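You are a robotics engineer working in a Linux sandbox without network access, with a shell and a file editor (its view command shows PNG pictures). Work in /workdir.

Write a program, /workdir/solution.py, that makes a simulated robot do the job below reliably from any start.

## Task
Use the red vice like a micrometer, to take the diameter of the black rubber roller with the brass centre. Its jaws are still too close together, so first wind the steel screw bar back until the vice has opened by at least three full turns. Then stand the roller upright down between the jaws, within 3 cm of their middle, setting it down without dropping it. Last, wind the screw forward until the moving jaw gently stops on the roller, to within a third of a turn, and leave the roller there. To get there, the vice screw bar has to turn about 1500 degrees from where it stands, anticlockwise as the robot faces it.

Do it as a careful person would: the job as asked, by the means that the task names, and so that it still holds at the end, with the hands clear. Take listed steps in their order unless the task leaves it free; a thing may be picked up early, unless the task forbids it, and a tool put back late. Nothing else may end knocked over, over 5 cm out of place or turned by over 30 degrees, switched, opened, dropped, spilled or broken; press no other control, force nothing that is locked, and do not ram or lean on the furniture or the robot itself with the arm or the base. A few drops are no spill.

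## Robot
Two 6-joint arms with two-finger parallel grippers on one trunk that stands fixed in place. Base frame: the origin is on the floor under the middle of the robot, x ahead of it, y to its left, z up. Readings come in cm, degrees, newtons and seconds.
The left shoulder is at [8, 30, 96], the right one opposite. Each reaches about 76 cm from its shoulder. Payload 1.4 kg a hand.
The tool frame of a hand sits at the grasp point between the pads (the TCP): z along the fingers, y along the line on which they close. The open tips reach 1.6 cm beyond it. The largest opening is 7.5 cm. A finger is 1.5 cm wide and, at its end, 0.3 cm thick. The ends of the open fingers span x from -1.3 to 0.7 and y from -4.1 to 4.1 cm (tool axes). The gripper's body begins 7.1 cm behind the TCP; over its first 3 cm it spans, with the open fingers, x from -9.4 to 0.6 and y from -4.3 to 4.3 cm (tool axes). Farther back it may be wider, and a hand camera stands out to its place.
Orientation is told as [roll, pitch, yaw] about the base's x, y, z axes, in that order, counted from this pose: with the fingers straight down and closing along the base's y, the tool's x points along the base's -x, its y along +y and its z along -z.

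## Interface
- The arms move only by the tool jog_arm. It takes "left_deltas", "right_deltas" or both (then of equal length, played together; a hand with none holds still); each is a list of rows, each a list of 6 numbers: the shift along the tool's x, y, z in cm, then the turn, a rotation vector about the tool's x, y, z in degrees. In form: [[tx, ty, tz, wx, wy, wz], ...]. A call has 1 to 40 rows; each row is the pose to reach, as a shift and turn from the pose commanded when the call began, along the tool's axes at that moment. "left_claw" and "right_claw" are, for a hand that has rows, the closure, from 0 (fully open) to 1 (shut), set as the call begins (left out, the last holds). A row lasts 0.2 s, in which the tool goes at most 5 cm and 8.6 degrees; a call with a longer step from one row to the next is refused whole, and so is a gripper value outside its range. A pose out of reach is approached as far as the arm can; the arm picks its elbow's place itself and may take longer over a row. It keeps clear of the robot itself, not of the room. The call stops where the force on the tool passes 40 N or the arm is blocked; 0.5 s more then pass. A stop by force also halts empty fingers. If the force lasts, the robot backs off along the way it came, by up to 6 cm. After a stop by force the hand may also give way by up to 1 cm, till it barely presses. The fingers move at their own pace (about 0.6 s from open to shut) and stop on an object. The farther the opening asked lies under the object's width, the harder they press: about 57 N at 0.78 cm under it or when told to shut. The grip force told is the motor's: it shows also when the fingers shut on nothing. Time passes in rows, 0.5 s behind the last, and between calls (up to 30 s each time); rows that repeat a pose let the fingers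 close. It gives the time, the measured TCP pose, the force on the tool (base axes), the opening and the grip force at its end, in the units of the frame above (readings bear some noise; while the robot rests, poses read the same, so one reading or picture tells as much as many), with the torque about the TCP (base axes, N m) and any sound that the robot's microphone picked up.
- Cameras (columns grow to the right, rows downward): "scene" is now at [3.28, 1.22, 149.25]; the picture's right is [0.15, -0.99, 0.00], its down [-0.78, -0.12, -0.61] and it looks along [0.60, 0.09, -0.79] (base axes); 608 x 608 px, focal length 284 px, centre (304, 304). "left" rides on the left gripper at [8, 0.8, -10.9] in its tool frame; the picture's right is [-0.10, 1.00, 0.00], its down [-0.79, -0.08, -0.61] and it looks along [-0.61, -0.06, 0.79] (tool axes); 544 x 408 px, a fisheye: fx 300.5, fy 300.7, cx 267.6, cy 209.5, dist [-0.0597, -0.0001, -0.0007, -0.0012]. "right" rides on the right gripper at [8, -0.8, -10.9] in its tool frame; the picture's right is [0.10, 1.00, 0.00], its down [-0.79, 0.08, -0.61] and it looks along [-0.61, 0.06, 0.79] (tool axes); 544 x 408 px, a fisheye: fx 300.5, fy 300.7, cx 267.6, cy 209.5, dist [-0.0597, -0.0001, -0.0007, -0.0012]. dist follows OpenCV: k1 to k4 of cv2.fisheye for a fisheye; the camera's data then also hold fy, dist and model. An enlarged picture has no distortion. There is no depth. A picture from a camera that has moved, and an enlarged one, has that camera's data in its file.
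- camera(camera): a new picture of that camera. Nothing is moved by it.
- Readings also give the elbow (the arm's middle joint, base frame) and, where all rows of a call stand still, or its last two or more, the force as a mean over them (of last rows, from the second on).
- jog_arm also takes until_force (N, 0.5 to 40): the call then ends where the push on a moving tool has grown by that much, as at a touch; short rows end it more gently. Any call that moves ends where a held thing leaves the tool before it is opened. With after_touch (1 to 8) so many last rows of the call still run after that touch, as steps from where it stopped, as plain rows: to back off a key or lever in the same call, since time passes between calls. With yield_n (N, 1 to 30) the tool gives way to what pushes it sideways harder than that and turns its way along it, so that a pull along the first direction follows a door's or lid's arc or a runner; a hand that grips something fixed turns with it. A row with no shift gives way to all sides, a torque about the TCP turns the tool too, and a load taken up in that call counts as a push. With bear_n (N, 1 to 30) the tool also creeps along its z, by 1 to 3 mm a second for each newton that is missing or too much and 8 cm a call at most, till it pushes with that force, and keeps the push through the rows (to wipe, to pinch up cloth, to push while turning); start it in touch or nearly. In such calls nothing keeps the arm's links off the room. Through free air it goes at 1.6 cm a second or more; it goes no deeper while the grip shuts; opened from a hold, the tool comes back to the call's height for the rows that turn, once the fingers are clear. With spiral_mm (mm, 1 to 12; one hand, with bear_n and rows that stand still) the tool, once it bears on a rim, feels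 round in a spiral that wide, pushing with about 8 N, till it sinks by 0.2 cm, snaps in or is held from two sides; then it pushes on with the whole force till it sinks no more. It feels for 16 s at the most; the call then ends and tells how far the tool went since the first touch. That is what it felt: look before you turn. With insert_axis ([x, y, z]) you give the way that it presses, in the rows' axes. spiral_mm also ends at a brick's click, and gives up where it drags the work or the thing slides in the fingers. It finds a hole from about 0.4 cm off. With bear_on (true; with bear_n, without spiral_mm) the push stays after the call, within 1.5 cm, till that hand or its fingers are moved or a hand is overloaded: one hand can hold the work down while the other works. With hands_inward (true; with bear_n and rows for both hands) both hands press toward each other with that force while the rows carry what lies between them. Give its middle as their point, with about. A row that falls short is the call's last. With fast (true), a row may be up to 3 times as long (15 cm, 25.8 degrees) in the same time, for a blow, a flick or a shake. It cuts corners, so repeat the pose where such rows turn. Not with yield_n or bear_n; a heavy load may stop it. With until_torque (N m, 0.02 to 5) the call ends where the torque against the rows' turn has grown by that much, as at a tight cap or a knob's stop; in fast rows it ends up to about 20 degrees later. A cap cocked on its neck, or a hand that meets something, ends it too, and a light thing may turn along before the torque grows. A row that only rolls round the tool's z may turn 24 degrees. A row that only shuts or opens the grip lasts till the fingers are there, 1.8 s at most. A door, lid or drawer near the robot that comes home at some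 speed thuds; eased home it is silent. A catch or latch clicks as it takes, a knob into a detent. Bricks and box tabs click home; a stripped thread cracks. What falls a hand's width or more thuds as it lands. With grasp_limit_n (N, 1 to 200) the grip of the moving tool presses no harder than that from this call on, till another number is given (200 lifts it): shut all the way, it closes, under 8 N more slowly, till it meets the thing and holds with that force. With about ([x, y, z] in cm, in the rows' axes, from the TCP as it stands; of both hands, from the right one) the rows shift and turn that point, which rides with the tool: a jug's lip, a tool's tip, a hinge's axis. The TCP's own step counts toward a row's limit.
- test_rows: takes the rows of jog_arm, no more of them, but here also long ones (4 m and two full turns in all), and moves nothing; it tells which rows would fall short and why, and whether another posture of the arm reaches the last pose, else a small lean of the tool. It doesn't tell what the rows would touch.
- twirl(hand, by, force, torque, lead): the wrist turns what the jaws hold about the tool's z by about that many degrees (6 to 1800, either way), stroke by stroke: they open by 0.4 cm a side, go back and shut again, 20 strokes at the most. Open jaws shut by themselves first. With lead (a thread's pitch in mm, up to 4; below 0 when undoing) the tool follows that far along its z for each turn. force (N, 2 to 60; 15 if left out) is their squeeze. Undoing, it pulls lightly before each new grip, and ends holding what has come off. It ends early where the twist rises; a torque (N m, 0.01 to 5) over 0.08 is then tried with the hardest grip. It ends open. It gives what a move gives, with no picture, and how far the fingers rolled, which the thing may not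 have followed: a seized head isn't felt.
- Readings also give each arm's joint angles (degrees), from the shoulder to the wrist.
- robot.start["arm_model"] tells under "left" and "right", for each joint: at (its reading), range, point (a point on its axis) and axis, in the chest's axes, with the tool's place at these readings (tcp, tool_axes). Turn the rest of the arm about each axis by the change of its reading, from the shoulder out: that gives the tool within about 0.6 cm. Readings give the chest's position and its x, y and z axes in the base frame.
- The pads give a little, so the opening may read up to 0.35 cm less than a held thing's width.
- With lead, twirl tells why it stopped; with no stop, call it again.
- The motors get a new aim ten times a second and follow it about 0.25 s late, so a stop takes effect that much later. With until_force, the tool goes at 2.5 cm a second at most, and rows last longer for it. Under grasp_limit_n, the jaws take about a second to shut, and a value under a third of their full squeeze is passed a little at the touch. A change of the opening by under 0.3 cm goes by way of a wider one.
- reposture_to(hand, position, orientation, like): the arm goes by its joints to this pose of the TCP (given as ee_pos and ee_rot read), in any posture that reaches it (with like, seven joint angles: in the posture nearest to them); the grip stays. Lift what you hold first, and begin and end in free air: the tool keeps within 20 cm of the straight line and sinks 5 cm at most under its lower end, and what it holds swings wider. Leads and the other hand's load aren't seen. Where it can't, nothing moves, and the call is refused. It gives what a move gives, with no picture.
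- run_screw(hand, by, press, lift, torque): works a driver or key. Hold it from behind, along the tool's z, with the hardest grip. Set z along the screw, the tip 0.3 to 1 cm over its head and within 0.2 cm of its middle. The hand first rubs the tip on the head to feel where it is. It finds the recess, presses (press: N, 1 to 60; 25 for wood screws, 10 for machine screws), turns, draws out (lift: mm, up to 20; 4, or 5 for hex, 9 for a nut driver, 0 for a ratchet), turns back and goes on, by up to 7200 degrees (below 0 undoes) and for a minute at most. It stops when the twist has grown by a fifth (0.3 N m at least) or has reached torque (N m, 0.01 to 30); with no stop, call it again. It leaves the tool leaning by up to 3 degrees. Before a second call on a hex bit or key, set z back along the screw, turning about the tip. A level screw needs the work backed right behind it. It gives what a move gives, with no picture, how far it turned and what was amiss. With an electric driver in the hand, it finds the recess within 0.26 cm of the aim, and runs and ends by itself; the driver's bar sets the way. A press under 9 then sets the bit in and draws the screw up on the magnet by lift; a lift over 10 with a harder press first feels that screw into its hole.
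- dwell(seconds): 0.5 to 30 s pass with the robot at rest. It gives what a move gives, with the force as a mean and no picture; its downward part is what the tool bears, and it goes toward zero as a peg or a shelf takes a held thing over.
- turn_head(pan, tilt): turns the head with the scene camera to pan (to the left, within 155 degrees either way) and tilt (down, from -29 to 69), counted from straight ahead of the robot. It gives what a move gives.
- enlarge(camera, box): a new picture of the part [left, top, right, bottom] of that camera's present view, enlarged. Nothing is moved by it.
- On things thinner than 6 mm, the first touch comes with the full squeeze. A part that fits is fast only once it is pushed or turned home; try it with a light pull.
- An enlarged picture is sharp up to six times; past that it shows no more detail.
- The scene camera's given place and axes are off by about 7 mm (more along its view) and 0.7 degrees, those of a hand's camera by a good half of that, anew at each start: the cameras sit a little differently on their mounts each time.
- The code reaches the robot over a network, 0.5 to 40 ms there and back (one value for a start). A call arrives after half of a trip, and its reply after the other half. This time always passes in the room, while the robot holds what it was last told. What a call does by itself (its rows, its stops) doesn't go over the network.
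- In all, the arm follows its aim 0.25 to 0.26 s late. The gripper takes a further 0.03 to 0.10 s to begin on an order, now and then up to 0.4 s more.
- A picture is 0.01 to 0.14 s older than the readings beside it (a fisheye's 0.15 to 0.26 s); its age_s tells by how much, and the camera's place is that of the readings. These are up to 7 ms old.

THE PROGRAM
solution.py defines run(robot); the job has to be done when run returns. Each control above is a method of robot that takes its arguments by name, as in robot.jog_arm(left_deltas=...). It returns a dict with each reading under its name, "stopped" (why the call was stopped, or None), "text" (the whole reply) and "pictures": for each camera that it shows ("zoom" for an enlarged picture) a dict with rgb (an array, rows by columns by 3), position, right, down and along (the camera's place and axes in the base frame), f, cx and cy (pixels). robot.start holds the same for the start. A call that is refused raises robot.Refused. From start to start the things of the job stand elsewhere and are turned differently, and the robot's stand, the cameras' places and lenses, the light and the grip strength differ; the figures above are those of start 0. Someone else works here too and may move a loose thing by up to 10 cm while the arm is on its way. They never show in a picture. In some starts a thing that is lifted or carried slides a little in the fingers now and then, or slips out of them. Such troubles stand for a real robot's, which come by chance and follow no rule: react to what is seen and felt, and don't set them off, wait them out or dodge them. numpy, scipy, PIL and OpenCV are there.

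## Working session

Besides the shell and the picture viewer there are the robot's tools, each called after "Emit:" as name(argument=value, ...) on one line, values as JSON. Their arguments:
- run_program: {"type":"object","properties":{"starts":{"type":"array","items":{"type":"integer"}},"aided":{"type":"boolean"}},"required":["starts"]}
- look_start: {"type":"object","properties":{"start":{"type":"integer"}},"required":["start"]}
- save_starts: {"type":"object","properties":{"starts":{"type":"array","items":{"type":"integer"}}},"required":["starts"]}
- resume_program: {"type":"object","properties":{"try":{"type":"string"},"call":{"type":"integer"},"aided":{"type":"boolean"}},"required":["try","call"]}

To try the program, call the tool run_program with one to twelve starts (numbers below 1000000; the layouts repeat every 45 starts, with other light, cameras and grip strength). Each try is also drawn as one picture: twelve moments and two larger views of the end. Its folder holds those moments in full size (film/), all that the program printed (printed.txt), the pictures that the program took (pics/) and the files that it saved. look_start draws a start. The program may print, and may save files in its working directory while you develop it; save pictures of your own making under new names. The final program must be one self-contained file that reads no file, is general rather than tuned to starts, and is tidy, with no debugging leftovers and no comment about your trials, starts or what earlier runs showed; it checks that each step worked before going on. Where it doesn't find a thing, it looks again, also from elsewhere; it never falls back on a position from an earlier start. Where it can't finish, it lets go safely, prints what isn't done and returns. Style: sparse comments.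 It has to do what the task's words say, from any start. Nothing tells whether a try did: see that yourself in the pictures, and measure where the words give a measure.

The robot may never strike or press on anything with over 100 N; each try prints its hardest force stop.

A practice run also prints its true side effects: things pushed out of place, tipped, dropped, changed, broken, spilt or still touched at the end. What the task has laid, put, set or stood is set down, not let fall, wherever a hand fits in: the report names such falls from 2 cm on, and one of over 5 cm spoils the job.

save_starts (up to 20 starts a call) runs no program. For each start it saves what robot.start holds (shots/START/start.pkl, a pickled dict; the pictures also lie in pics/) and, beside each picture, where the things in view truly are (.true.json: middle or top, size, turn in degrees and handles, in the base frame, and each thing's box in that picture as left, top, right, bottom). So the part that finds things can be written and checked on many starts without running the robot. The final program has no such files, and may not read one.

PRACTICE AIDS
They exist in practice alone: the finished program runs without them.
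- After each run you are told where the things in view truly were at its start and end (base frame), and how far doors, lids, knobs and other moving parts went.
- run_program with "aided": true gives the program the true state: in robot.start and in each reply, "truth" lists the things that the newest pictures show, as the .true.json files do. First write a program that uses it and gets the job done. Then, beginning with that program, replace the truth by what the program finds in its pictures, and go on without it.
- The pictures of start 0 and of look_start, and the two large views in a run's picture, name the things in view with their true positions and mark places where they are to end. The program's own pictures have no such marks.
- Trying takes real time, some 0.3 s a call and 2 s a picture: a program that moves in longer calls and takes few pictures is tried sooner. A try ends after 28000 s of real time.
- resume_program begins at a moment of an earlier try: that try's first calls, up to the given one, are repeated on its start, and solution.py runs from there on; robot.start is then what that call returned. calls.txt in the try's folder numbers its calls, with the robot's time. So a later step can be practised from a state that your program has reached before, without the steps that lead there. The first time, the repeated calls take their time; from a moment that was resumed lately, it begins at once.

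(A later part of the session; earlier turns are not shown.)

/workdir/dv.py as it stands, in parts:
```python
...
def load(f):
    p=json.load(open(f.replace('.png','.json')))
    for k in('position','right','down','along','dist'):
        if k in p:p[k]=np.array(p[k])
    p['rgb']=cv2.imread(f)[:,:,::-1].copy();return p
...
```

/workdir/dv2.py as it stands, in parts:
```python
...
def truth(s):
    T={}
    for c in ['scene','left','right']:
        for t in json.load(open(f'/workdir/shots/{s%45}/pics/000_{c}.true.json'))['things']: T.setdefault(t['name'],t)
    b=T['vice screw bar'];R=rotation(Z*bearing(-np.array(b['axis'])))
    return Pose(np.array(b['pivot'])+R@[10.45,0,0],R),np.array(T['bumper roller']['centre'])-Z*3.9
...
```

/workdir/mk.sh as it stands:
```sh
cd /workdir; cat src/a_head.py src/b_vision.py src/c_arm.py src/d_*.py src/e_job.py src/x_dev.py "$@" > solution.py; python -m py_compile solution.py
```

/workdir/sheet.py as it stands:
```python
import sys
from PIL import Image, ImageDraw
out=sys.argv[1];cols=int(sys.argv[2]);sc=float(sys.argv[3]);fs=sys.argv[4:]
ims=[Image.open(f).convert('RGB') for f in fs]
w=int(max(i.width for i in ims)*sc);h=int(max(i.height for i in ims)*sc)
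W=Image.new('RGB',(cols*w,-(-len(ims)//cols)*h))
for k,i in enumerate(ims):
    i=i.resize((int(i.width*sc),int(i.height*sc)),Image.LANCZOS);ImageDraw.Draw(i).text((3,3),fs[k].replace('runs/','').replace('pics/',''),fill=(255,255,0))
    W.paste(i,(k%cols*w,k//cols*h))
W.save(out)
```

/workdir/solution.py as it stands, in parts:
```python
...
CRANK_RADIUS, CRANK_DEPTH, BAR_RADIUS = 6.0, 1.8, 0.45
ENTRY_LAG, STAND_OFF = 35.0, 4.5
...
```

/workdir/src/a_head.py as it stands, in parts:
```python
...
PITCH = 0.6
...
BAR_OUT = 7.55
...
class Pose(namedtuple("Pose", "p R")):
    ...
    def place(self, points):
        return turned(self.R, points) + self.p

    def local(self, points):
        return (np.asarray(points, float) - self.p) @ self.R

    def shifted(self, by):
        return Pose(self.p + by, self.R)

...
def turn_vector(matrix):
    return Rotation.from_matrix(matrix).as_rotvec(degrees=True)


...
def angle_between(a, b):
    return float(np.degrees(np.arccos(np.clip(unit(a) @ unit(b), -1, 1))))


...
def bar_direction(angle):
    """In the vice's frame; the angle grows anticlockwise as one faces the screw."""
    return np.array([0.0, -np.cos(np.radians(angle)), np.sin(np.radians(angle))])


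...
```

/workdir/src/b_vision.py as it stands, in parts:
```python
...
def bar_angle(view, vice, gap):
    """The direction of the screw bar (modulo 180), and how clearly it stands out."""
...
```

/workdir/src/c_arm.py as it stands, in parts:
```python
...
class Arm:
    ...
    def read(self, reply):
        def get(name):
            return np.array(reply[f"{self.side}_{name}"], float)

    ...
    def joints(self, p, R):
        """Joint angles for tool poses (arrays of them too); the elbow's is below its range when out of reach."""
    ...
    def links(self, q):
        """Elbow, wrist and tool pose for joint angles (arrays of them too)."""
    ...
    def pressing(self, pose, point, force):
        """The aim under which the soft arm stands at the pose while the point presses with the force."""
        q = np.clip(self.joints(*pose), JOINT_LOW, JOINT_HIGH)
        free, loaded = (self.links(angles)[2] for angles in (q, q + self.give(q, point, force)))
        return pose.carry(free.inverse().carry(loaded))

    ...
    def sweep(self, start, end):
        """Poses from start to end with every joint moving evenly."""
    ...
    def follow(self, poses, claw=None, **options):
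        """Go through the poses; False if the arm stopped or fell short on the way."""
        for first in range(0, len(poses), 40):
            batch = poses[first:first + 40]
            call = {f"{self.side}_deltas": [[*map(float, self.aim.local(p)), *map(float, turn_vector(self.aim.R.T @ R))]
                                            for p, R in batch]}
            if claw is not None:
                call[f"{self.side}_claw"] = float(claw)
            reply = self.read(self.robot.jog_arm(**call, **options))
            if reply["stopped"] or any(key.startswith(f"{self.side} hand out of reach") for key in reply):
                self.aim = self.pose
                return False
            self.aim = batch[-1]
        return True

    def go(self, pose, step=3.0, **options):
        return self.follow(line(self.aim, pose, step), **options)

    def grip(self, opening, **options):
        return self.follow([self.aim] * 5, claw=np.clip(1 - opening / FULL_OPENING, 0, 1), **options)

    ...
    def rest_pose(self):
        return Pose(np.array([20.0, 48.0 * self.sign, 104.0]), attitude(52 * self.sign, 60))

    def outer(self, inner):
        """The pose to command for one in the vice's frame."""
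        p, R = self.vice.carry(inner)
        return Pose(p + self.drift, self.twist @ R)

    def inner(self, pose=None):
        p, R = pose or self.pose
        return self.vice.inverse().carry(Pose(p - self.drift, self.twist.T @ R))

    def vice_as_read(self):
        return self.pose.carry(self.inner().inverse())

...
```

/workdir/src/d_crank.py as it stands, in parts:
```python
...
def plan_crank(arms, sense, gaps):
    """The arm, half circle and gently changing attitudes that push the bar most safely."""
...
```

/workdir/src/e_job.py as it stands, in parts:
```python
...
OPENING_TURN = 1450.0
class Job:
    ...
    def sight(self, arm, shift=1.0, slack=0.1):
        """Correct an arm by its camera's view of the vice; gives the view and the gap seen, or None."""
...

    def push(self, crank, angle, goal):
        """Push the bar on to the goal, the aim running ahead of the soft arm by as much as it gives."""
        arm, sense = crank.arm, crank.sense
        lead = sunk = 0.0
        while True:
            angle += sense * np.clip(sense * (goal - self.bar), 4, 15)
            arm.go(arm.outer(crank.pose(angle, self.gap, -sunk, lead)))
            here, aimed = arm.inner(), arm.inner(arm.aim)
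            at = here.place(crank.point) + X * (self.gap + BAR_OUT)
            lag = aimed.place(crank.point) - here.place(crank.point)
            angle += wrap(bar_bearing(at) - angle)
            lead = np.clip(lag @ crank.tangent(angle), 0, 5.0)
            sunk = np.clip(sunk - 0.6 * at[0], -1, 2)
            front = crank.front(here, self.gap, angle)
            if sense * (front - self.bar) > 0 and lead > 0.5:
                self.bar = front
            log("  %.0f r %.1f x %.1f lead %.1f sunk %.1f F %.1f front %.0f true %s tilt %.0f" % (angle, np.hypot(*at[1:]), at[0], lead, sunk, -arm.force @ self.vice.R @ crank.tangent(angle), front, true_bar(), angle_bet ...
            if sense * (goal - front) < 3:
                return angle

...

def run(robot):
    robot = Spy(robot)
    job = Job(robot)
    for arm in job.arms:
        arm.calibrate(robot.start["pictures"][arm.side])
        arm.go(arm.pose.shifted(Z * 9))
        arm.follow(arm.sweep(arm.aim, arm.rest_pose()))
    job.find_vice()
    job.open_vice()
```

```bash
cd /workdir; python - <<'EOF'
s=open('src/e_job.py').read()
a=s.index('    def push(');b=s.index('def run(')
s=s[:a]+'''    def push(self, crank, goal):
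        """Push the bar on to the goal, learning on the way what force that takes."""
        arm, sense = crank.arm, crank.sense
        front, force = self.bar - sense * ENTRY_LAG, 0.0
        for _ in range(24):
            wanted = front + sense * np.clip(sense * (goal - front), 5, 20)
            pose, point = crank.pose(wanted, self.gap)
            pose, push = arm.outer(pose), self.vice.R @ bar_direction(wanted + 90 * sense)
            arm.go(arm.pressing(pose, point, force * push))
            front = crank.front(arm.inner(), self.gap, wanted)
            softness = (arm.pressing(pose, point, push).place(point) - pose.place(point)) @ push
            force = np.clip(force + 0.8 * sense * np.radians(wanted - front) * CRANK_RADIUS / softness, 0, 10)
            if sense * (front - self.bar) > 0:
                self.bar = front
            at = arm.inner().place(point) + X * (self.gap + BAR_OUT)
            log("  want %.0f front %.0f true %.0f r %.1f x %.1f force %.1f soft %.2f F %.1f |F| %.0f tilt %.0f" % (wanted, front, true_bar() % 180, np.hypot(*at[1:]), at[0], force, softness, -arm.force @ push, np.linalg.norm(arm.force), angle_between(arm.pose.R[:, 2], pose.R[:, 2])))
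            if sense * (goal - front) < 3:
                break
        return front

    def stroke(self, crank, most):
        arm, sense = crank.arm, crank.sense
        ahead = (sense * (self.bar - crank.first) + 15) % 180 - 15
        shift = crank.first + sense * ahead - self.bar
        self.bar, self.first_bar = self.bar + shift, self.first_bar + shift
        entry = crank.pose(self.bar - sense * ENTRY_LAG, self.gap)[0]
        arm.go(arm.outer(entry.shifted(-X * STAND_OFF)))
        seen = self.sight(arm)
        if seen:
            log("bar", np.array(bar_angle(seen[0], arm.vice_as_read(), self.gap)), self.bar % 180, true_bar() % 180)
        arm.go(arm.outer(entry), step=1.5)
        front = self.push(crank, self.bar + sense * min(180 - ahead, most))
        leaving = crank.pose(front - sense * 10, self.gap)[0]
        arm.go(arm.outer(leaving))
        arm.go(arm.outer(leaving.shifted(-X * STAND_OFF)))
        self.sight(arm)

    def reach_for(self, crank):
        arm = crank.arm
        ready = crank.pose(crank.first - crank.sense * ENTRY_LAG, self.gap)[0].shifted(-X * (STAND_OFF + 2))
        arm.follow(arm.sweep(arm.aim, arm.outer(ready.shifted(Z * 8))))
        arm.go(arm.outer(ready))
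        self.sight(arm, 2.0, 0.5)
        arm.grip(0, grasp_limit_n=20)

    def open_vice(self):
        for sense in (1, -1):
            crank = plan_crank(self.arms, sense, (self.gap, self.gap + OPENING_TURN * PITCH / 360))
            self.reach_for(crank)
            for _ in range(2):
                self.stroke(crank, 200)
            arm = crank.arm
            arm.go(arm.aim.shifted(Z * 14 - self.vice.R[:, 0] * 2), claw=0)
            arm.follow(arm.sweep(arm.aim, arm.rest_pose()))


'''+s[b:]
open('src/e_job.py','w').write(s)
s=open('src/c_arm.py').read()
s=s.replace('''            reply = self.read(self.robot.jog_arm(**call, **options))
''','''            reply = self.read(self.robot.jog_arm(**call, **options))
            dump(self, batch[-1], reply)
''')
open('src/c_arm.py','w').write(s)
EOF
cat > src/x_dev.py <<'EOF'


# ---- dev
import time, json
np.set_printoptions(precision=2,suppress=True,linewidth=220)
LOG=open('log.txt','w');DUMP=open('dump.txt','w')
def log(*a): print(*a,file=LOG,flush=True)
def dump(arm,aim,r):
    s=arm.side
    print(json.dumps([s,arm.joints(*aim).tolist(),arm.joints(*arm.pose).tolist(),r[s+'_contact_force'],r[s+'_torque'],r[s+'_joint angles']]),file=DUMP,flush=True)
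TRUTH={}
MAX_CALLS=250
class Spy:
    def __init__(s,r):
        s.r=r;s.start=r.start;s.Refused=r.Refused;s.note(r.start);s.n=0;s.t0=time.time()
    def note(s,reply):
        for t in reply.get('truth',[]) or []: TRUTH[t['name']]=t
    def __getattr__(s,n):
        f=getattr(s.r,n)
        def g(**k):
            s.n+=1
            if s.n>MAX_CALLS: raise RuntimeError('watchdog')
            reply=f(**k);s.note(reply)
            if n in('camera','enlarge'): log('PIC call',s.n,n,k.get('camera'),'t',reply.get('t'),'wall',round(time.time()-s.t0))
            if reply.get('stopped'): log('STOPPED call',s.n,n,reply['stopped'])
            for key in reply:
                if 'reach' in key or 'sound' in key or 'heard' in key: log('NOTE call',s.n,key,reply[key])
            return reply
        return g
def true_bar(): return TRUTH.get('vice screw bar',{}).get('now',np.nan)
EOF
sh mk.sh
```

```text
(no output)
```

Emit:
run_program(starts=[0,6,24], aided=true)

```text
start 0: the program ran to its end; ended at 137 s after 89 calls; force stops 0; side effects: none; picture: runs/011_start0/film.png
truly, at the start (base frame, cm): vice screw bar middle [52.1, 11.1, 89.6], turned to 2880.0 degrees (shut 0.0, open 200.0); bumper roller middle [72.8, 35.1, 88.9], turned 150.0 degrees; vice jaw middle [57.4, 16.4, 92.0], slid to 4.8 (shut 0.0, open 8.0); drive shaft middle [48.1, 62.1, 86.2], turned -44.0 degrees; drive shaft middle [53.7, 68.0, 86.2], turned -41.0 degrees; demagnetiser hold button middle [64.6, 64.6, 89.3], slid to -0.0 (shut 0.0, open 0.4)
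truly, at the end (base frame, cm): vice screw bar middle [52.0, 11.0, 89.6], turned to 2959.3 degrees (shut 0.0, open 200.0); bumper roller middle [72.8, 35.1, 88.9], turned 150.0 degrees; vice jaw middle [57.3, 16.3, 92.0], slid to 4.93 (shut 0.0, open 8.0); drive shaft middle [48.1, 62.1, 86.2], turned -44.0 degrees; drive shaft middle [53.7, 68.0, 86.2], turned -41.0 degrees
truly, parts that move: vice screw bar turns from 0 (shut) to 200 (open) degrees: 2880 at the start, 2880 to 3165.1 on the way, 2959.3 at the end; vice jaw slides from 0 (shut) to 80 (open) mm: 48 at the start, 48 to 52.8 on the way, 49.3 at the end; demagnetiser hold button slides from 0 (shut) to 4 (open) mm: -0 at the start, -0 to -0 on the way, -0 at the end; runout gauge zero button slides from 0 (shut) to 4 (open) mm: -0 at the start, -0 to -0 on the way, -0 at the end; pressed-in bush slides from 0 (shut) to 10 (open) mm: 0 at the start, 0 to 0 on the way, 0 at the end

start 6: the program ran to its end; ended at 136 s after 90 calls; force stops 0; side effects: none; picture: runs/011_start6/film.png
truly, at the start (base frame, cm): vice screw bar middle [39.7, -24.0, 89.6], turned to 2880.0 degrees (shut 0.0, open 200.0); bumper roller middle [77.8, -20.3, 88.9], turned -161.0 degrees; vice jaw middle [47.2, -24.0, 92.0], slid to 4.8 (shut 0.0, open 8.0); belt pulley middle [61.0, 58.8, 86.3], turned -93.0 degrees; drive shaft middle [74.1, 14.9, 86.2], turned -89.0 degrees; runout gauge zero button middle [80.4, 38.7, 95.0], slid to -0.0 (shut 0.0, open 0.4)
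truly, at the end (base frame, cm): vice screw bar middle [39.8, -24.0, 89.6], turned to 2832.9 degrees (shut 0.0, open 200.0); bumper roller middle [77.8, -20.3, 88.9], turned -161.0 degrees; vice jaw middle [47.2, -24.0, 92.0], slid to 4.72 (shut 0.0, open 8.0)
truly, parts that move: vice screw bar turns from 0 (shut) to 200 (open) degrees: 2880 at the start, 2832.9 to 3135.4 on the way, 2832.9 at the end; vice jaw slides from 0 (shut) to 80 (open) mm: 48 at the start, 47.2 to 52.3 on the way, 47.2 at the end; runout gauge zero button slides from 0 (shut) to 4 (open) mm: -0 at the start, -0 to -0 on the way, -0 at the end

start 24: the program ran to its end; ended at 143 s after 91 calls; force stops 0; side effects: none; picture: runs/011_start24/film.png
truly, at the start (base frame, cm): vice screw bar middle [39.7, -29.0, 89.6], turned to 2880.0 degrees (shut 0.0, open 200.0); bumper roller middle [70.1, -27.2, 88.9], turned 87.0 degrees; vice jaw middle [47.2, -29.0, 92.0], slid to 4.8 (shut 0.0, open 8.0); belt pulley middle [61.0, 53.8, 86.3], turned -93.0 degrees; drive shaft middle [65.8, 9.9, 86.2], turned -89.0 degrees; drive shaft middle [73.9, 10.1, 86.2], turned -86.0 degrees; bushed bracket middle [59.0, -74.7, 86.7], turned -86.0 degrees; runout gauge zero button middle [80.4, 33.7, 95.0], slid to -0.0 (shut 0.0, open 0.4); pressed-in bush middle [59.0, -75.0, 87.7], slid to 0.0 (shut 0.0, open 1.0); belt pulley middle [60.8, 65.9, 86.3], turned -87.0 degrees
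truly, at the end (base frame, cm): vice screw bar middle [39.8, -29.0, 89.6], turned to 2827.0 degrees (shut 0.0, open 200.0); bumper roller middle [70.1, -27.2, 88.9], turned 87.0 degrees; vice jaw middle [47.2, -29.0, 92.0], slid to 4.71 (shut 0.0, open 8.0)
truly, parts that move: vice screw bar turns from 0 (shut) to 200 (open) degrees: 2880 at the start, 2827 to 3132.5 on the way, 2827 at the end; vice jaw slides from 0 (shut) to 80 (open) mm: 48 at the start, 47.1 to 52.2 on the way, 47.1 at the end; runout gauge zero button slides from 0 (shut) to 4 (open) mm: -0 at the start, -0 to -0 on the way, -0 at the end; pressed-in bush slides from 0 (shut) to 10 (open) mm: 0 at the start, 0 to 0 on the way, 0 at the end
```

```bash
cd /workdir; cat runs/011_start0/log.txt | cut -c1-200
```

```text
PIC call 5 camera scene t None wall 14
PIC call 6 enlarge scene t None wall 16
vice 0.79 [58.85 19.38 90.16] 4.84 0.81 222
crank right 1 105 10 [(10, 0, 60), (10, 0, 60), (10, 0, 60), (10, 0, 60), (10, 0, 60), (20, 0, 45), (10, 0, 30), (0, 0, 15), (0, 0, 0), (0, 10, -15), (10, 10, -30), (0, 10, -45), (0, 10, -60), (0, 10,
PIC call 10 camera right t None wall 33
sight True 0.7 114 gap 5.08 4.84 [ 1.37  0.15 -0.37] [-0.78 -3.36  2.33] [0.25 0.05 0.03 0.29]
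PIC call 14 camera right t None wall 50
sight True 0.69 164 gap 4.87 4.84 [ 1.55  0.14 -0.18] [-0.74 -3.46  2.27] [0.11 0.04 0.02 0.09]
bar [-0.41 13.18] 179.8793638145166 0.0
  want 170 front 176 true 0 r 6.0 x 0.0 force 0.0 soft 1.18 F -1.4 |F| 4 tilt 1
  want 196 front 178 true 1 r 6.0 x 0.3 force 1.3 soft 1.19 F 3.0 |F| 3 tilt 3
  want 198 front 184 true 7 r 5.9 x 0.3 force 2.4 soft 1.18 F 3.0 |F| 4 tilt 2
  want 204 front 204 true 25 r 5.7 x 0.2 force 2.4 soft 1.14 F 3.4 |F| 4 tilt 1
  want 224 front 222 true 42 r 5.5 x 0.1 force 2.5 soft 0.98 F 1.6 |F| 6 tilt 2
  want 242 front 244 true 63 r 5.6 x 0.1 force 2.4 soft 0.85 F 3.0 |F| 8 tilt 0
  want 264 front 263 true 81 r 5.5 x 0.0 force 2.4 soft 0.75 F 3.3 |F| 6 tilt 1
  want 283 front 287 true 103 r 5.4 x 0.0 force 2.0 soft 0.78 F 2.4 |F| 9 tilt 1
PIC call 27 camera right t None wall 84
sight True 0.63 122 gap 5.05 5.02 [1.95 0.63 0.36] [-0.18 -2.69  1.83] [0.13 0.04 0.05 0.09]
PIC call 30 camera right t None wall 98
sight True 0.65 98 gap 5.06 5.02 [ 1.64 -0.03 -0.15] [-1.11 -3.06  1.53] [0.12 0.05 0.03 0.09]
bar [104.21   5.88] 107.20210025652352 103.69999999999982
  want 97 front 98 true 104 r 6.0 x 0.0 force 0.0 soft 0.72 F 1.5 |F| 5 tilt 0
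  want 118 front 108 true 107 r 5.6 x 0.1 force 1.0 soft 0.81 F 2.2 |F| 6 tilt 2
  want 128 front 121 true 120 r 5.5 x 0.2 force 1.7 soft 0.88 F 2.0 |F| 7 tilt 2
  want 141 front 131 true 130 r 5.4 x 0.1 force 2.6 soft 0.95 F 2.8 |F| 5 tilt 3
  want 151 front 149 true 148 r 5.5 x 0.1 force 2.8 soft 0.97 F 3.9 |F| 6 tilt 2
  want 169 front 178 true 179 r 5.6 x 0.1 force 2.1 soft 1.17 F 1.7 |F| 5 tilt 2
  want 198 front 190 true 13 r 5.6 x 0.2 force 2.7 soft 1.17 F 3.4 |F| 4 tilt 1
  want 210 front 216 true 39 r 5.5 x 0.1 force 2.2 soft 1.07 F -1.6 |F| 6 tilt 1
  want 236 front 235 true 56 r 5.3 x 0.2 force 2.4 soft 0.89 F 3.3 |F| 4 tilt 1
  want 255 front 252 true 72 r 5.3 x 0.1 force 2.7 soft 0.77 F 1.7 |F| 5 tilt 1
  want 272 front 274 true 93 r 5.2 x 0.1 force 2.4 soft 0.74 F 1.6 |F| 8 tilt 1
  want 285 front 287 true 104 r 5.1 x 0.1 force 2.2 soft 0.77 F 1.9 |F| 9 tilt 2
PIC call 47 camera right t None wall 141
sight True 0.61 118 gap 5.35 5.32 [1.92 0.58 0.41] [-0.48 -2.43  1.95] [0.13 0.04 0.05 0.09]
crank right -1 75 10 [(-10, 0, -60), (-10, 0, -60), (-10, 0, -60), (-10, 0, -60), (-10, 0, -60), (-20, 0, -45), (-10, 0, -30), (0, 0, -15), (0, 0, 0), (0, 0, 15), (-10, 10, 30), (0, 10, 45), (0, 10, 6
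PIC call 53 camera right t None wall 174
sight True 0.72 109 gap 5.57 5.32 [2.07 0.34 0.58] [-1.71 -1.72  1.6 ] [0.21 0.05 0.03 0.24]
PIC call 57 camera right t None wall 194
sight True 0.63 119 gap 5.31 5.32 [ 1.97  0.03 -0.13] [-1.34 -2.02  2.19] [0.12 0.03 0.05 0.09]
bar [105.53  11.29] 106.92764692441773 105.09999999999991
  want -63 front -63 true 105 r 5.9 x -0.0 force 0.0 soft 0.86 F -0.4 |F| 8 tilt 0
  want -83 front -79 true 105 r 5.6 x 0.1 force 0.5 soft 0.76 F 1.1 |F| 3 tilt 0
  want -99 front -86 true 101 r 5.3 x 0.3 force 2.0 soft 0.74 F 3.3 |F| 5 tilt 2
  want -105 front -99 true 88 r 5.3 x 0.3 force 2.7 soft 0.75 F 3.1 |F| 3 tilt 2
  want -105 front -106 true 81 r 5.4 x 0.3 force 2.6 soft 0.75 F 2.2 |F| 4 tilt 1
PIC call 67 camera right t None wall 215
sight True 0.58 114 gap 5.29 5.26 [ 1.82  0.15 -0.22] [-0.72 -3.09  2.95] [0.12 0.04 0.06 0.09]
PIC call 70 camera right t None wall 229
sight True 0.75 118 gap 5.3 5.26 [1.86 0.16 0.46] [-1.22 -2.08  1.78] [0.13 0.04 0.03 0.09]
bar [80.81  1.61] 73.69498440216019 80.59999999999991
  want 84 front 85 true 81 r 6.3 x -0.1 force 0.2 soft 0.73 F 0.2 |F| 3 tilt 0
  want 65 front 75 true 76 r 6.0 x 0.2 force 1.2 soft 0.80 F 2.3 |F| 3 tilt 1
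  want 55 front 63 true 64 r 5.9 x 0.1 force 2.0 soft 0.88 F 3.6 |F| 4 tilt 1
  want 43 front 50 true 53 r 5.8 x 0.1 force 2.6 soft 0.97 F 3.3 |F| 4 tilt 1
  want 30 front 29 true 33 r 5.9 x -0.0 force 2.5 soft 1.02 F 5.4 |F| 7 tilt 1
  want 9 front 2 true 6 r 6.0 x -0.1 force 2.1 soft 1.22 F 2.0 |F| 3 tilt 1
  want -18 front -18 true 167 r 5.9 x -0.1 force 2.0 soft 1.19 F 5.1 |F| 9 tilt 0
  want -38 front -35 true 151 r 5.9 x -0.1 force 2.3 soft 1.07 F 3.1 |F| 5 tilt 1
  want -55 front -54 true 132 r 6.0 x -0.1 force 2.4 soft 0.93 F 2.1 |F| 5 tilt 1
  want -74 front -75 true 110 r 6.2 x -0.2 force 2.3 soft 0.80 F 1.8 |F| 4 tilt 1
  want -95 front -94 true 90 r 6.0 x -0.1 force 2.4 soft 0.74 F 2.9 |F| 4 tilt 0
  want -105 front -104 true 80 r 6.0 x -0.1 force 2.5 soft 0.76 F 1.3 |F| 3 tilt 0
PIC call 87 camera right t None wall 266
sight True 0.57 113 gap 5.0 4.97 [ 1.82  0.17 -0.26] [-0.62 -3.12  2.94] [0.12 0.04 0.05 0.09]
```

```bash
cd /workdir; grep -v PIC runs/011_start6/log.txt | cut -c1-130; echo;  grep -v PIC runs/011_start24/log.txt | cut -c1-130
```

```text
vice 0.86 [ 51.55 -23.73  89.79] 4.83 0.8 211
crank left 1 75 43 [(-20, 10, 60), (-10, 0, 60), (-10, 0, 75), (-10, 0, 75), (-10, 0, 75), (-10, 0, 75), (-10, 0, 75), (-10, 0, 60
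sight True 0.75 47 gap 4.88 4.83 [-0.79 -0.69  0.64] [-3.24  0.08  0.01] [0.58 0.2  0.19 0.49]
sight True 0.64 117 gap 4.82 4.83 [-0.32 -0.54  0.66] [-3.01 -0.79 -0.84] [0.13 0.06 0.03 0.09]
bar [0.88 8.  ] 179.64630290850712 0.0
  want 170 front 181 true 0 r 6.0 x -0.3 force 0.0 soft 0.70 F -2.8 |F| 3 tilt 1
  want 201 front 197 true 18 r 5.6 x -0.1 force 0.5 soft 0.69 F 0.1 |F| 5 tilt 1
  want 217 front 206 true 27 r 5.3 x 0.1 force 2.3 soft 0.56 F 5.1 |F| 6 tilt 2
  want 226 front 220 true 40 r 5.2 x -0.2 force 3.3 soft 0.50 F 5.6 |F| 6 tilt 2
  want 240 front 241 true 58 r 5.1 x -0.4 force 2.9 soft 0.35 F 5.4 |F| 6 tilt 2
  want 255 front 260 true 74 r 5.2 x -0.4 force 1.2 soft 0.26 F 8.4 |F| 10 tilt 1
sight True 0.58 78 gap 4.96 4.97 [-0.78 -0.69  1.21] [-2.98 -1.18 -0.75] [0.17 0.07 0.13 0.09]
sight True 0.7 44 gap 4.97 4.97 [-0.66 -0.78  0.69] [-3.05 -0.78 -0.03] [0.27 0.17 0.14 0.1 ]
bar [74.46 12.35] 79.98242720741962 74.40000000000009
  want 70 front 72 true 74 r 6.5 x 0.2 force 0.0 soft 0.45 F -10.9 |F| 11 tilt 0
  want 92 front 86 true 80 r 4.9 x -0.1 force 1.3 soft 0.44 F 13.6 |F| 15 tilt 2
  want 106 front 101 true 98 r 5.3 x -0.1 force 2.1 soft 0.49 F 11.7 |F| 14 tilt 2
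  want 121 front 122 true 118 r 5.0 x -0.2 force 1.9 soft 0.57 F 7.7 |F| 9 tilt 2
  want 142 front 145 true 142 r 5.1 x -0.3 force 1.5 soft 0.67 F 4.8 |F| 11 tilt 2
  want 165 front 175 true 171 r 5.3 x -0.3 force 0.2 soft 0.66 F -0.2 |F| 8 tilt 2
  want 195 front 191 true 12 r 5.6 x -0.2 force 0.8 soft 0.71 F -0.8 |F| 5 tilt 1
  want 211 front 208 true 30 r 5.5 x -0.1 force 1.2 soft 0.60 F -3.4 |F| 5 tilt 1
  want 228 front 222 true 45 r 5.4 x -0.1 force 2.3 soft 0.47 F 5.8 |F| 6 tilt 1
  want 242 front 244 true 64 r 5.3 x -0.4 force 1.8 soft 0.33 F 5.6 |F| 7 tilt 1
  want 255 front 255 true 75 r 5.3 x -0.1 force 1.7 soft 0.26 F 7.6 |F| 9 tilt 1
NOTE call 43 left hand out of reach, approached as far as the arm can row 2 (row 2: the arm would meet the robot's body; short by 
sight True 0.63 84 gap 5.26 5.26 [-0.85 -0.74  1.09] [-3.08 -1.2  -0.72] [0.17 0.07 0.12 0.09]
crank left -1 150 57 [(-30, 20, 60), (-30, 20, 75), (-40, 20, 90), (-30, 10, 105), (-30, 10, 105), (-40, 10, 90), (-40, 0, 75), (-
sight True 0.76 149 gap 5.14 5.26 [-0.71 -0.87  0.64] [-3.28  0.02 -0.45] [0.15 0.07 0.03 0.16]
sight True 0.79 92 gap 5.25 5.26 [-0.39 -0.75  1.19] [-3.32 -0.17 -0.34] [0.12 0.1  0.05 0.09]
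bar [75.05  3.06] 75.40765667963672 75.40000000000009
  want 85 front 89 true 75 r 7.5 x -0.1 force 0.8 soft 0.39 F 5.4 |F| 6 tilt 1
  want 69 front 74 true 75 r 7.7 x -0.2 force 1.8 soft 0.44 F 7.2 |F| 8 tilt 1
  want 54 front 60 true 61 r 6.9 x -0.2 force 2.8 soft 0.51 F 10.0 |F| 11 tilt 0
  want 40 front 45 true 48 r 6.2 x -0.2 force 3.5 soft 0.65 F 7.9 |F| 11 tilt 1
  want 25 front 24 true 26 r 6.2 x -0.3 force 3.3 soft 0.86 F -1.2 |F| 8 tilt 0
  want 4 front 12 true 17 r 6.2 x -0.1 force 4.1 soft 0.99 F 4.4 |F| 11 tilt 0
  want -8 front -3 true 2 r 6.0 x 0.1 force 4.5 soft 1.03 F 2.0 |F| 13 tilt 1
  want -23 front -32 true 150 r 5.9 x -0.0 force 3.8 soft 1.09 F 2.6 |F| 4 tilt 1
sight True 0.68 135 gap 5.08 5.08 [-0.54 -0.99  0.88] [-3.54 -0.14 -0.48] [0.11 0.04 0.03 0.09]
sight True 0.73 170 gap 5.07 5.08 [-0.49 -0.79  0.82] [-3.2  -0.01 -0.6 ] [0.1  0.06 0.02 0.08]
bar [148.84   1.58] 147.97613482654833 147.9000000000001
  want 158 front 155 true 148 r 6.5 x -0.1 force 0.0 soft 1.02 F -1.3 |F| 4 tilt 1
  want 135 front 140 true 142 r 6.5 x -0.0 force 0.6 soft 0.80 F 3.4 |F| 7 tilt 2
  want 120 front 127 true 129 r 6.5 x -0.1 force 1.5 soft 0.67 F 5.6 |F| 6 tilt 1
  want 107 front 109 true 112 r 6.4 x -0.2 force 1.8 soft 0.54 F 0.4 |F| 2 tilt 1
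  want 89 front 92 true 93 r 6.5 x -0.4 force 2.5 soft 0.39 F 4.4 |F| 5 tilt 1
  want 72 front 74 true 75 r 6.5 x -0.5 force 2.9 soft 0.43 F 5.8 |F| 6 tilt 1
  want 54 front 55 true 54 r 6.1 x -0.4 force 3.0 soft 0.52 F 12.2 |F| 14 tilt 1
  want 35 front 31 true 30 r 5.5 x -0.5 force 2.5 soft 0.73 F 4.6 |F| 5 tilt 2
  want 11 front 18 true 18 r 5.6 x -0.1 force 3.1 soft 0.99 F 4.2 |F| 12 tilt 1
  want -2 front 3 true 5 r 5.8 x 0.1 force 3.6 soft 1.01 F 2.5 |F| 17 tilt 0
  want -17 front -6 true 175 r 5.6 x 0.1 force 4.5 soft 1.07 F 4.2 |F| 7 tilt 1
  want -26 front -44 true 134 r 5.7 x 0.0 force 3.1 soft 1.11 F 4.7 |F| 13 tilt 3
sight True 0.68 122 gap 4.75 4.76 [-0.74 -0.81  0.6 ] [-3.39 -1.09 -0.87] [0.11 0.05 0.03 0.09]

vice 0.79 [ 50.97 -28.47  90.13] 4.84 0.79 208
crank left 1 75 70 [(-40, 20, 120), (-40, 20, 120), (-30, 10, 105), (-20, 0, 90), (-20, 10, 75), (-10, 0, 60), (-10, 0, 60), (-10,
sight False 0.71 29 gap 4.7 4.84 [0. 0. 0.] [0. 0. 0.] [0.5  0.16 0.21 0.49]
sight True 0.64 132 gap 4.81 4.84 [ 1.87 -0.19 -0.79] [ 5.8  -0.14  0.35] [0.12 0.05 0.02 0.09]
bar [-0.12  7.92] 179.85444611220183 0.0
  want 170 front 178 true 1 r 6.1 x -0.2 force 0.0 soft 0.76 F -1.7 |F| 2 tilt 0
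  want 198 front 191 true 8 r 5.7 x 0.1 force 0.8 soft 0.75 F -3.3 |F| 4 tilt 2
  want 211 front 208 true 23 r 5.6 x 0.2 force 1.3 soft 0.62 F -4.5 |F| 8 tilt 1
  want 228 front 219 true 28 r 5.1 x -0.0 force 3.0 soft 0.47 F 6.6 |F| 7 tilt 2
  want 239 front 235 true 45 r 5.2 x -0.1 force 3.9 soft 0.35 F 6.3 |F| 7 tilt 1
  want 255 front 259 true 72 r 5.3 x -0.2 force 2.6 soft 0.27 F 10.1 |F| 11 tilt 2
sight True 0.52 74 gap 4.96 4.97 [ 2.24 -0.45 -1.59] [ 4.26 -1.38  0.17] [0.17 0.06 0.11 0.09]
sight False 0.61 36 gap 4.96 4.97 [ 2.24 -0.45 -1.59] [ 4.26 -1.38  0.17] [0.11 0.08 0.09 0.1 ]
  want 69 front 68 true 72 r 6.6 x -0.1 force 0.1 soft 0.46 F -12.4 |F| 14 tilt 1
  want 88 front 81 true 86 r 4.9 x -0.3 force 1.6 soft 0.44 F -8.7 |F| 10 tilt 3
  want 101 front 96 true 101 r 6.4 x -0.4 force 2.5 soft 0.48 F -12.2 |F| 13 tilt 1
  want 116 front 112 true 117 r 5.8 x -0.4 force 3.0 soft 0.56 F -1.5 |F| 4 tilt 2
  want 132 front 131 true 140 r 5.4 x -0.4 force 3.2 soft 0.67 F 3.7 |F| 6 tilt 1
  want 151 front 159 true 168 r 5.2 x -0.5 force 2.3 soft 0.78 F 2.6 |F| 9 tilt 2
  want 179 front 184 true 11 r 5.3 x -0.4 force 1.8 soft 0.81 F 0.8 |F| 5 tilt 2
  want 204 front 205 true 27 r 5.5 x -0.2 force 1.7 soft 0.71 F -2.6 |F| 5 tilt 2
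  want 225 front 221 true 39 r 5.2 x -0.1 force 2.3 soft 0.52 F 5.9 |F| 6 tilt 1
  want 241 front 240 true 56 r 5.0 x -0.4 force 2.5 soft 0.33 F 8.8 |F| 9 tilt 1
  want 255 front 257 true 72 r 4.9 x -0.2 force 1.7 soft 0.27 F 5.4 |F| 6 tilt 2
sight False 0.5 62 gap 5.25 5.26 [ 2.24 -0.45 -1.59] [ 4.26 -1.38  0.17] [0.22 0.08 0.14 0.09]
crank right -1 135 81 [(-10, 30, -90), (-10, 30, -90), (-10, 20, -75), (-10, 20, -60), (-10, 20, -60), (0, 30, -75), (0, 30, -75),
sight True 0.83 100 gap 5.49 5.26 [0.23 0.3  0.38] [ 3.37 -1.01 -0.28] [0.27 0.05 0.04 0.27]
sight True 0.83 111 gap 5.3 5.26 [ 0.18 -0.25  0.82] [ 2.94 -1.86 -0.03] [0.13 0.04 0.03 0.09]
bar [73.15  2.16] 77.455693906617 72.5
  want 87 front 88 true 72 r 5.8 x -0.1 force 0.1 soft 0.42 F 1.4 |F| 6 tilt 0
  want 68 front 71 true 72 r 5.9 x 0.0 force 0.7 soft 0.47 F 3.9 |F| 7 tilt 1
  want 51 front 57 true 60 r 6.0 x 0.2 force 1.6 soft 0.55 F 3.7 |F| 5 tilt 2
  want 37 front 41 true 44 r 6.2 x 0.1 force 2.2 soft 0.57 F 3.8 |F| 4 tilt 1
  want 21 front 20 true 24 r 6.4 x -0.0 force 2.1 soft 0.53 F 5.2 |F| 5 tilt 1
  want 0 front -1 true 3 r 6.5 x 0.0 force 1.9 soft 0.46 F 2.5 |F| 3 tilt 1
  want -21 front -16 true 166 r 6.4 x 0.2 force 2.8 soft 0.44 F 4.0 |F| 4 tilt 0
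  want -36 front -35 true 146 r 6.4 x 0.0 force 3.0 soft 0.42 F -0.1 |F| 1 tilt 0
  want -45 front -46 true 132 r 6.0 x 0.1 force 2.9 soft 0.45 F 3.0 |F| 3 tilt 1
sight True 0.62 120 gap 5.05 5.06 [ 0.25 -1.28  0.03] [-0.64 -3.    0.28] [0.13 0.07 0.06 0.09]
sight True 0.82 97 gap 5.1 5.06 [0.14 0.06 0.6 ] [ 3.12 -1.5   0.14] [0.12 0.04 0.03 0.09]
bar [132.49   3.76] 134.33681039464318 131.9000000000001
  want 144 front 147 true 132 r 6.1 x -0.0 force 0.5 soft 0.42 F 1.7 |F| 2 tilt 1
  want 127 front 129 true 132 r 6.3 x 0.2 force 0.9 soft 0.41 F 3.3 |F| 4 tilt 1
  want 109 front 113 true 117 r 6.3 x 0.1 force 1.8 soft 0.41 F 3.8 |F| 5 tilt 1
  want 93 front 92 true 97 r 6.4 x 0.1 force 1.7 soft 0.42 F 5.0 |F| 6 tilt 1
  want 72 front 74 true 78 r 5.9 x -0.1 force 2.0 soft 0.46 F 2.5 |F| 6 tilt 1
  want 54 front 54 true 58 r 6.0 x -0.1 force 2.0 soft 0.54 F 3.5 |F| 4 tilt 1
  want 34 front 34 true 37 r 6.2 x -0.1 force 2.1 soft 0.57 F 2.7 |F| 6 tilt 0
  want 14 front 14 true 17 r 6.4 x 0.1 force 2.0 soft 0.49 F 4.2 |F| 4 tilt 1
  want -6 front -3 true 177 r 6.4 x 0.1 force 2.5 soft 0.47 F 3.0 |F| 6 tilt 0
  want -23 front -22 true 157 r 6.3 x -0.0 force 2.8 soft 0.43 F 3.6 |F| 4 tilt 1
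  want -42 front -40 true 135 r 6.1 x 0.0 force 3.2 soft 0.44 F -0.0 |F| 1 tilt 1
  want -45 front -45 true 127 r 5.8 x 0.1 force 3.1 soft 0.45 F 0.1 |F| 1 tilt 1
sight True 0.61 113 gap 4.77 4.76 [ 0.27 -1.29  0.07] [-0.84 -2.89  0.34] [0.14 0.06 0.06 0.09]
```

```bash
cd /workdir; cat > t12.py <<'EOF'
exec(open('dv2.py').read())
for f in ('c_arm',): exec(open(f'/workdir/src/{f}.py').read())
class Rb: pass
r=Rb();r.start=pickle.load(open(f'shots/0/start.pkl','rb'))
arms={x:Arm(r,x) for x in('left','right')}
for d in sorted(glob.glob('runs/011*')):
    D=[];Tq=[]
    for l in open(d+'/dump.txt'):
        s,qa,qm,F,T,qq=json.loads(l);a=arms[s];qm=np.array(qm);P=a.links(qm)[2]
        tau=[]
        for e in np.eye(6):
            P2=a.links(qm+.1*e)[2];tau.append(((P2.p-P.p)/100@F+np.radians(turn_vector(P2.R@P.R.T))@T)/np.radians(.1))
        D.append(np.radians(np.array(qa)-qm));Tq.append(-np.array(tau))
    D=np.array(D);Tq=np.array(Tq)
    print(d,[ (round(np.polyfit(D[:,k],Tq[:,k],1)[0],1),round(np.corrcoef(D[:,k],Tq[:,k])[0,1],2)) for k in range(6)],np.degrees(D.std(0)))
EOF
python t12.py | sed 's/np.float64//g'
```

```text
runs/011_start0 [((70.7), (0.87)), ((91.9), (0.85)), ((55.6), (0.61)), ((8.2), (0.32)), ((6.8), (0.41)), ((0.5), (0.03))] [0.68 0.72 0.46 1.23 1.18 0.35]
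runs/011_start24 [((64.2), (0.49)), ((51.4), (0.69)), ((16.7), (0.4)), ((4.0), (0.2)), ((7.0), (0.2)), ((1.6), (0.11))] [0.4  0.75 1.08 1.26 1.13 0.56]
runs/011_start6 [((48.8), (0.32)), ((38.3), (0.64)), ((39.3), (0.59)), ((6.7), (0.28)), ((20.7), (0.38)), ((6.9), (0.37))] [0.48 1.23 0.8  1.37 1.16 0.57]
```

```bash
cd /workdir; grep NOTE runs/011_start6/log.txt; for s in 0 6 24; do grep PIC runs/011_start$s/log.txt | tail -1; ls -l --time-style=full-iso runs/011_start$s/log.txt; done; nproc; ls runs/011_start6/pics runs/011_start24/pics | grep png | tr '\n' ' '; python sheet.py v/a.png 4 0.6 $(ls runs/011_start6/pics/*left.png | tail -n +2 | head -6) $(ls runs/011_start24/pics/*left.png | tail -n +2 | head -4) $(ls runs/011_start24/pics/*right.png | tail -n +3 | head -2)
```

```text
NOTE call 43 left hand out of reach, approached as far as the arm can row 2 (row 2: the arm would meet the robot's body; short by 0.5 cm and 0.0 degrees)
PIC call 87 camera right t None wall 266
-rw-r--r-- 1 agent agent 5107 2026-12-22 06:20:27.755555993 +0000 runs/011_start0/log.txt
PIC call 88 camera left t None wall 257
-rw-r--r-- 1 agent agent 5299 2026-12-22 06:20:14.199555421 +0000 runs/011_start6/log.txt
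PIC call 89 camera right t None wall 274
-rw-r--r-- 1 agent agent 5145 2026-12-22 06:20:36.435556359 +0000 runs/011_start24/log.txt
2
000_left.png 000_right.png 000_scene.png 006_scene.png 007_zoom.png 013_left.png 018_left.png 032_left.png 036_left.png 055_left.png 064_right.png 069_right.png 085_right.png 089_right.png 108_right.png 000_left.png 000_right.png 000_scene.png 006_scene.png 007_zoom.png 013_left.png 018_left.png 031_left.png 035_left.png 054_left.png 062_left.png 067_left.png 082_left.png 086_left.png 106_left.png 
```

View /workdir/v/a.png

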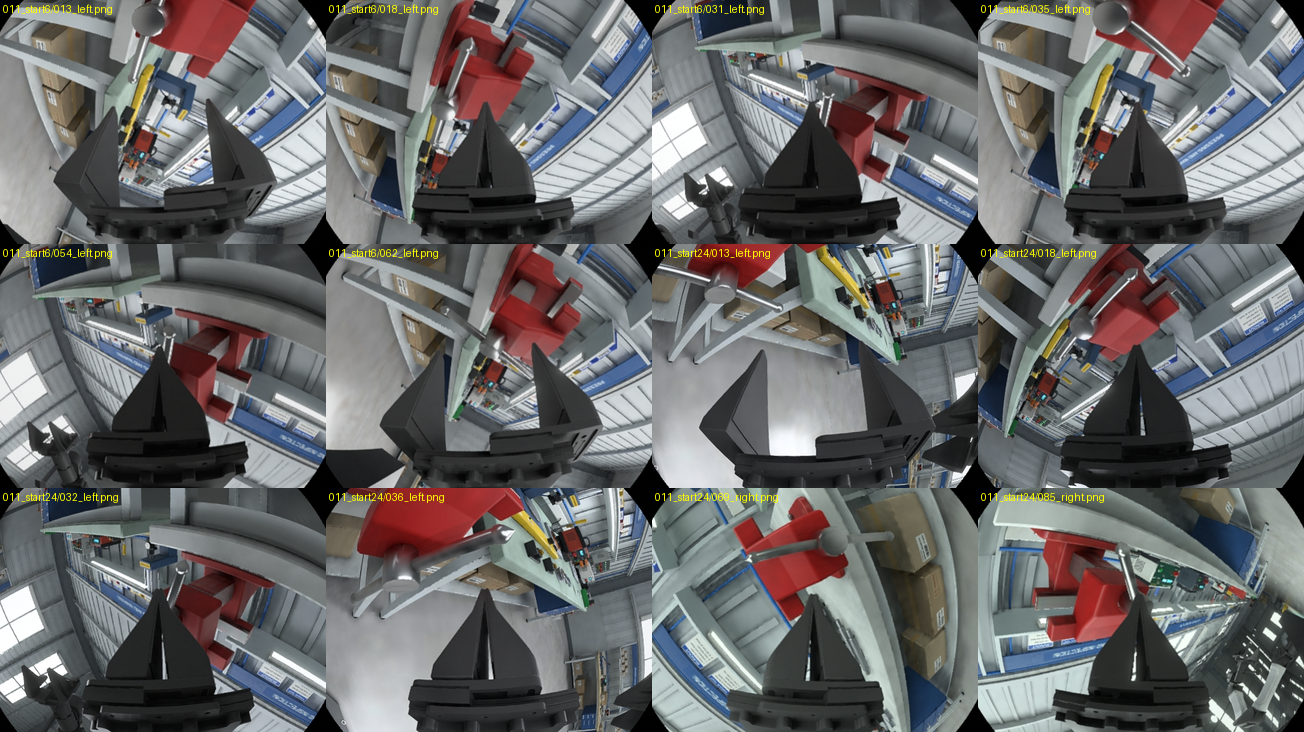

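View /workdir/runs/011_start6/film.png

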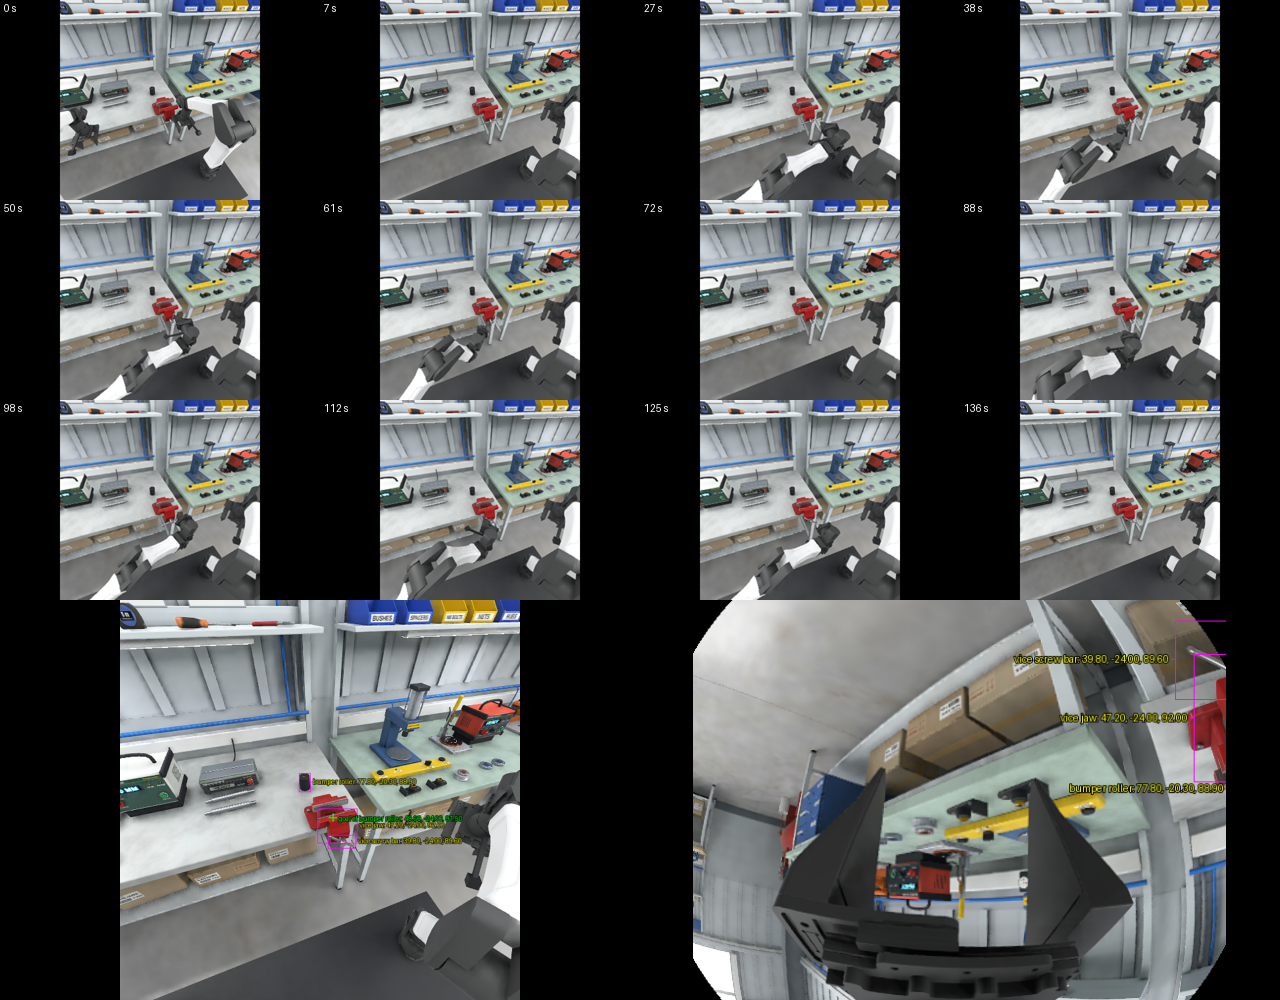

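```bash
cd /workdir; python sheet.py v/a.png 3 1.0 runs/011_start6/film/$(ls runs/011_start6/film | sed -n 3p) runs/011_start0/film/$(ls runs/011_start0/film | sed -n 4p) runs/011_start24/film/$(ls runs/011_start24/film | sed -n 10p); ls runs/011_start6/film; python - <<'EOF'
import json,glob,numpy as np
exec(open('/workdir/dv2.py').read())
rows={}
for s in range(45):
    vice,rol=truth(s)
    near=[]
    for c in ['scene','left','right']:
        for t in json.load(open(f'/workdir/shots/{s}/pics/000_{c}.true.json'))['things']:
            if 'vice' in t['name'] or 'roller' in t['name']: continue
            p=vice.local(t['centre'])
            rows.setdefault((t['name'],),[]).append(p)
for k,v in rows.items():
    v=np.array(v);print(k,len(v),v.min(0),v.max(0))
EOF
```

```text
00_0s.png
01_7s.png
02_27s.png
03_38s.png
04_50s.png
05_61s.png
06_72s.png
07_88s.png
08_98s.png
09_112s.png
10_125s.png
11_136s.png
('drive shaft',) 249 [10.34 34.65 -3.4 ] [30.49 41.08 -3.4 ]
('demagnetiser hold button',) 102 [34.66 28.99 -0.3 ] [34.66 28.99 -0.3 ]
('runout gauge zero button',) 39 [28.65 62.7   5.4 ] [28.65 62.72  5.4 ]
('belt pulley',) 30 [ 9.05 82.8  -3.3 ] [ 9.25 94.9  -3.3 ]
('bushed bracket',) 24 [  7.23 -61.66  -2.9 ] [  7.25 -45.68  -2.9 ]
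('pressed-in bush',) 21 [  7.25 -62.01  -1.9 ] [  7.3 -46.   -1.9]
('air press left button',) 9 [ 21.44 -35.99  -1.  ] [ 21.44 -35.99  -1.  ]
('air press pressure dial',) 6 [ 20.31 -64.98  -0.5 ] [ 20.31 -64.98  -0.5 ]
('runout gauge power switch',) 6 [28.15 78.3   5.4 ] [28.15 78.3   5.4 ]
```

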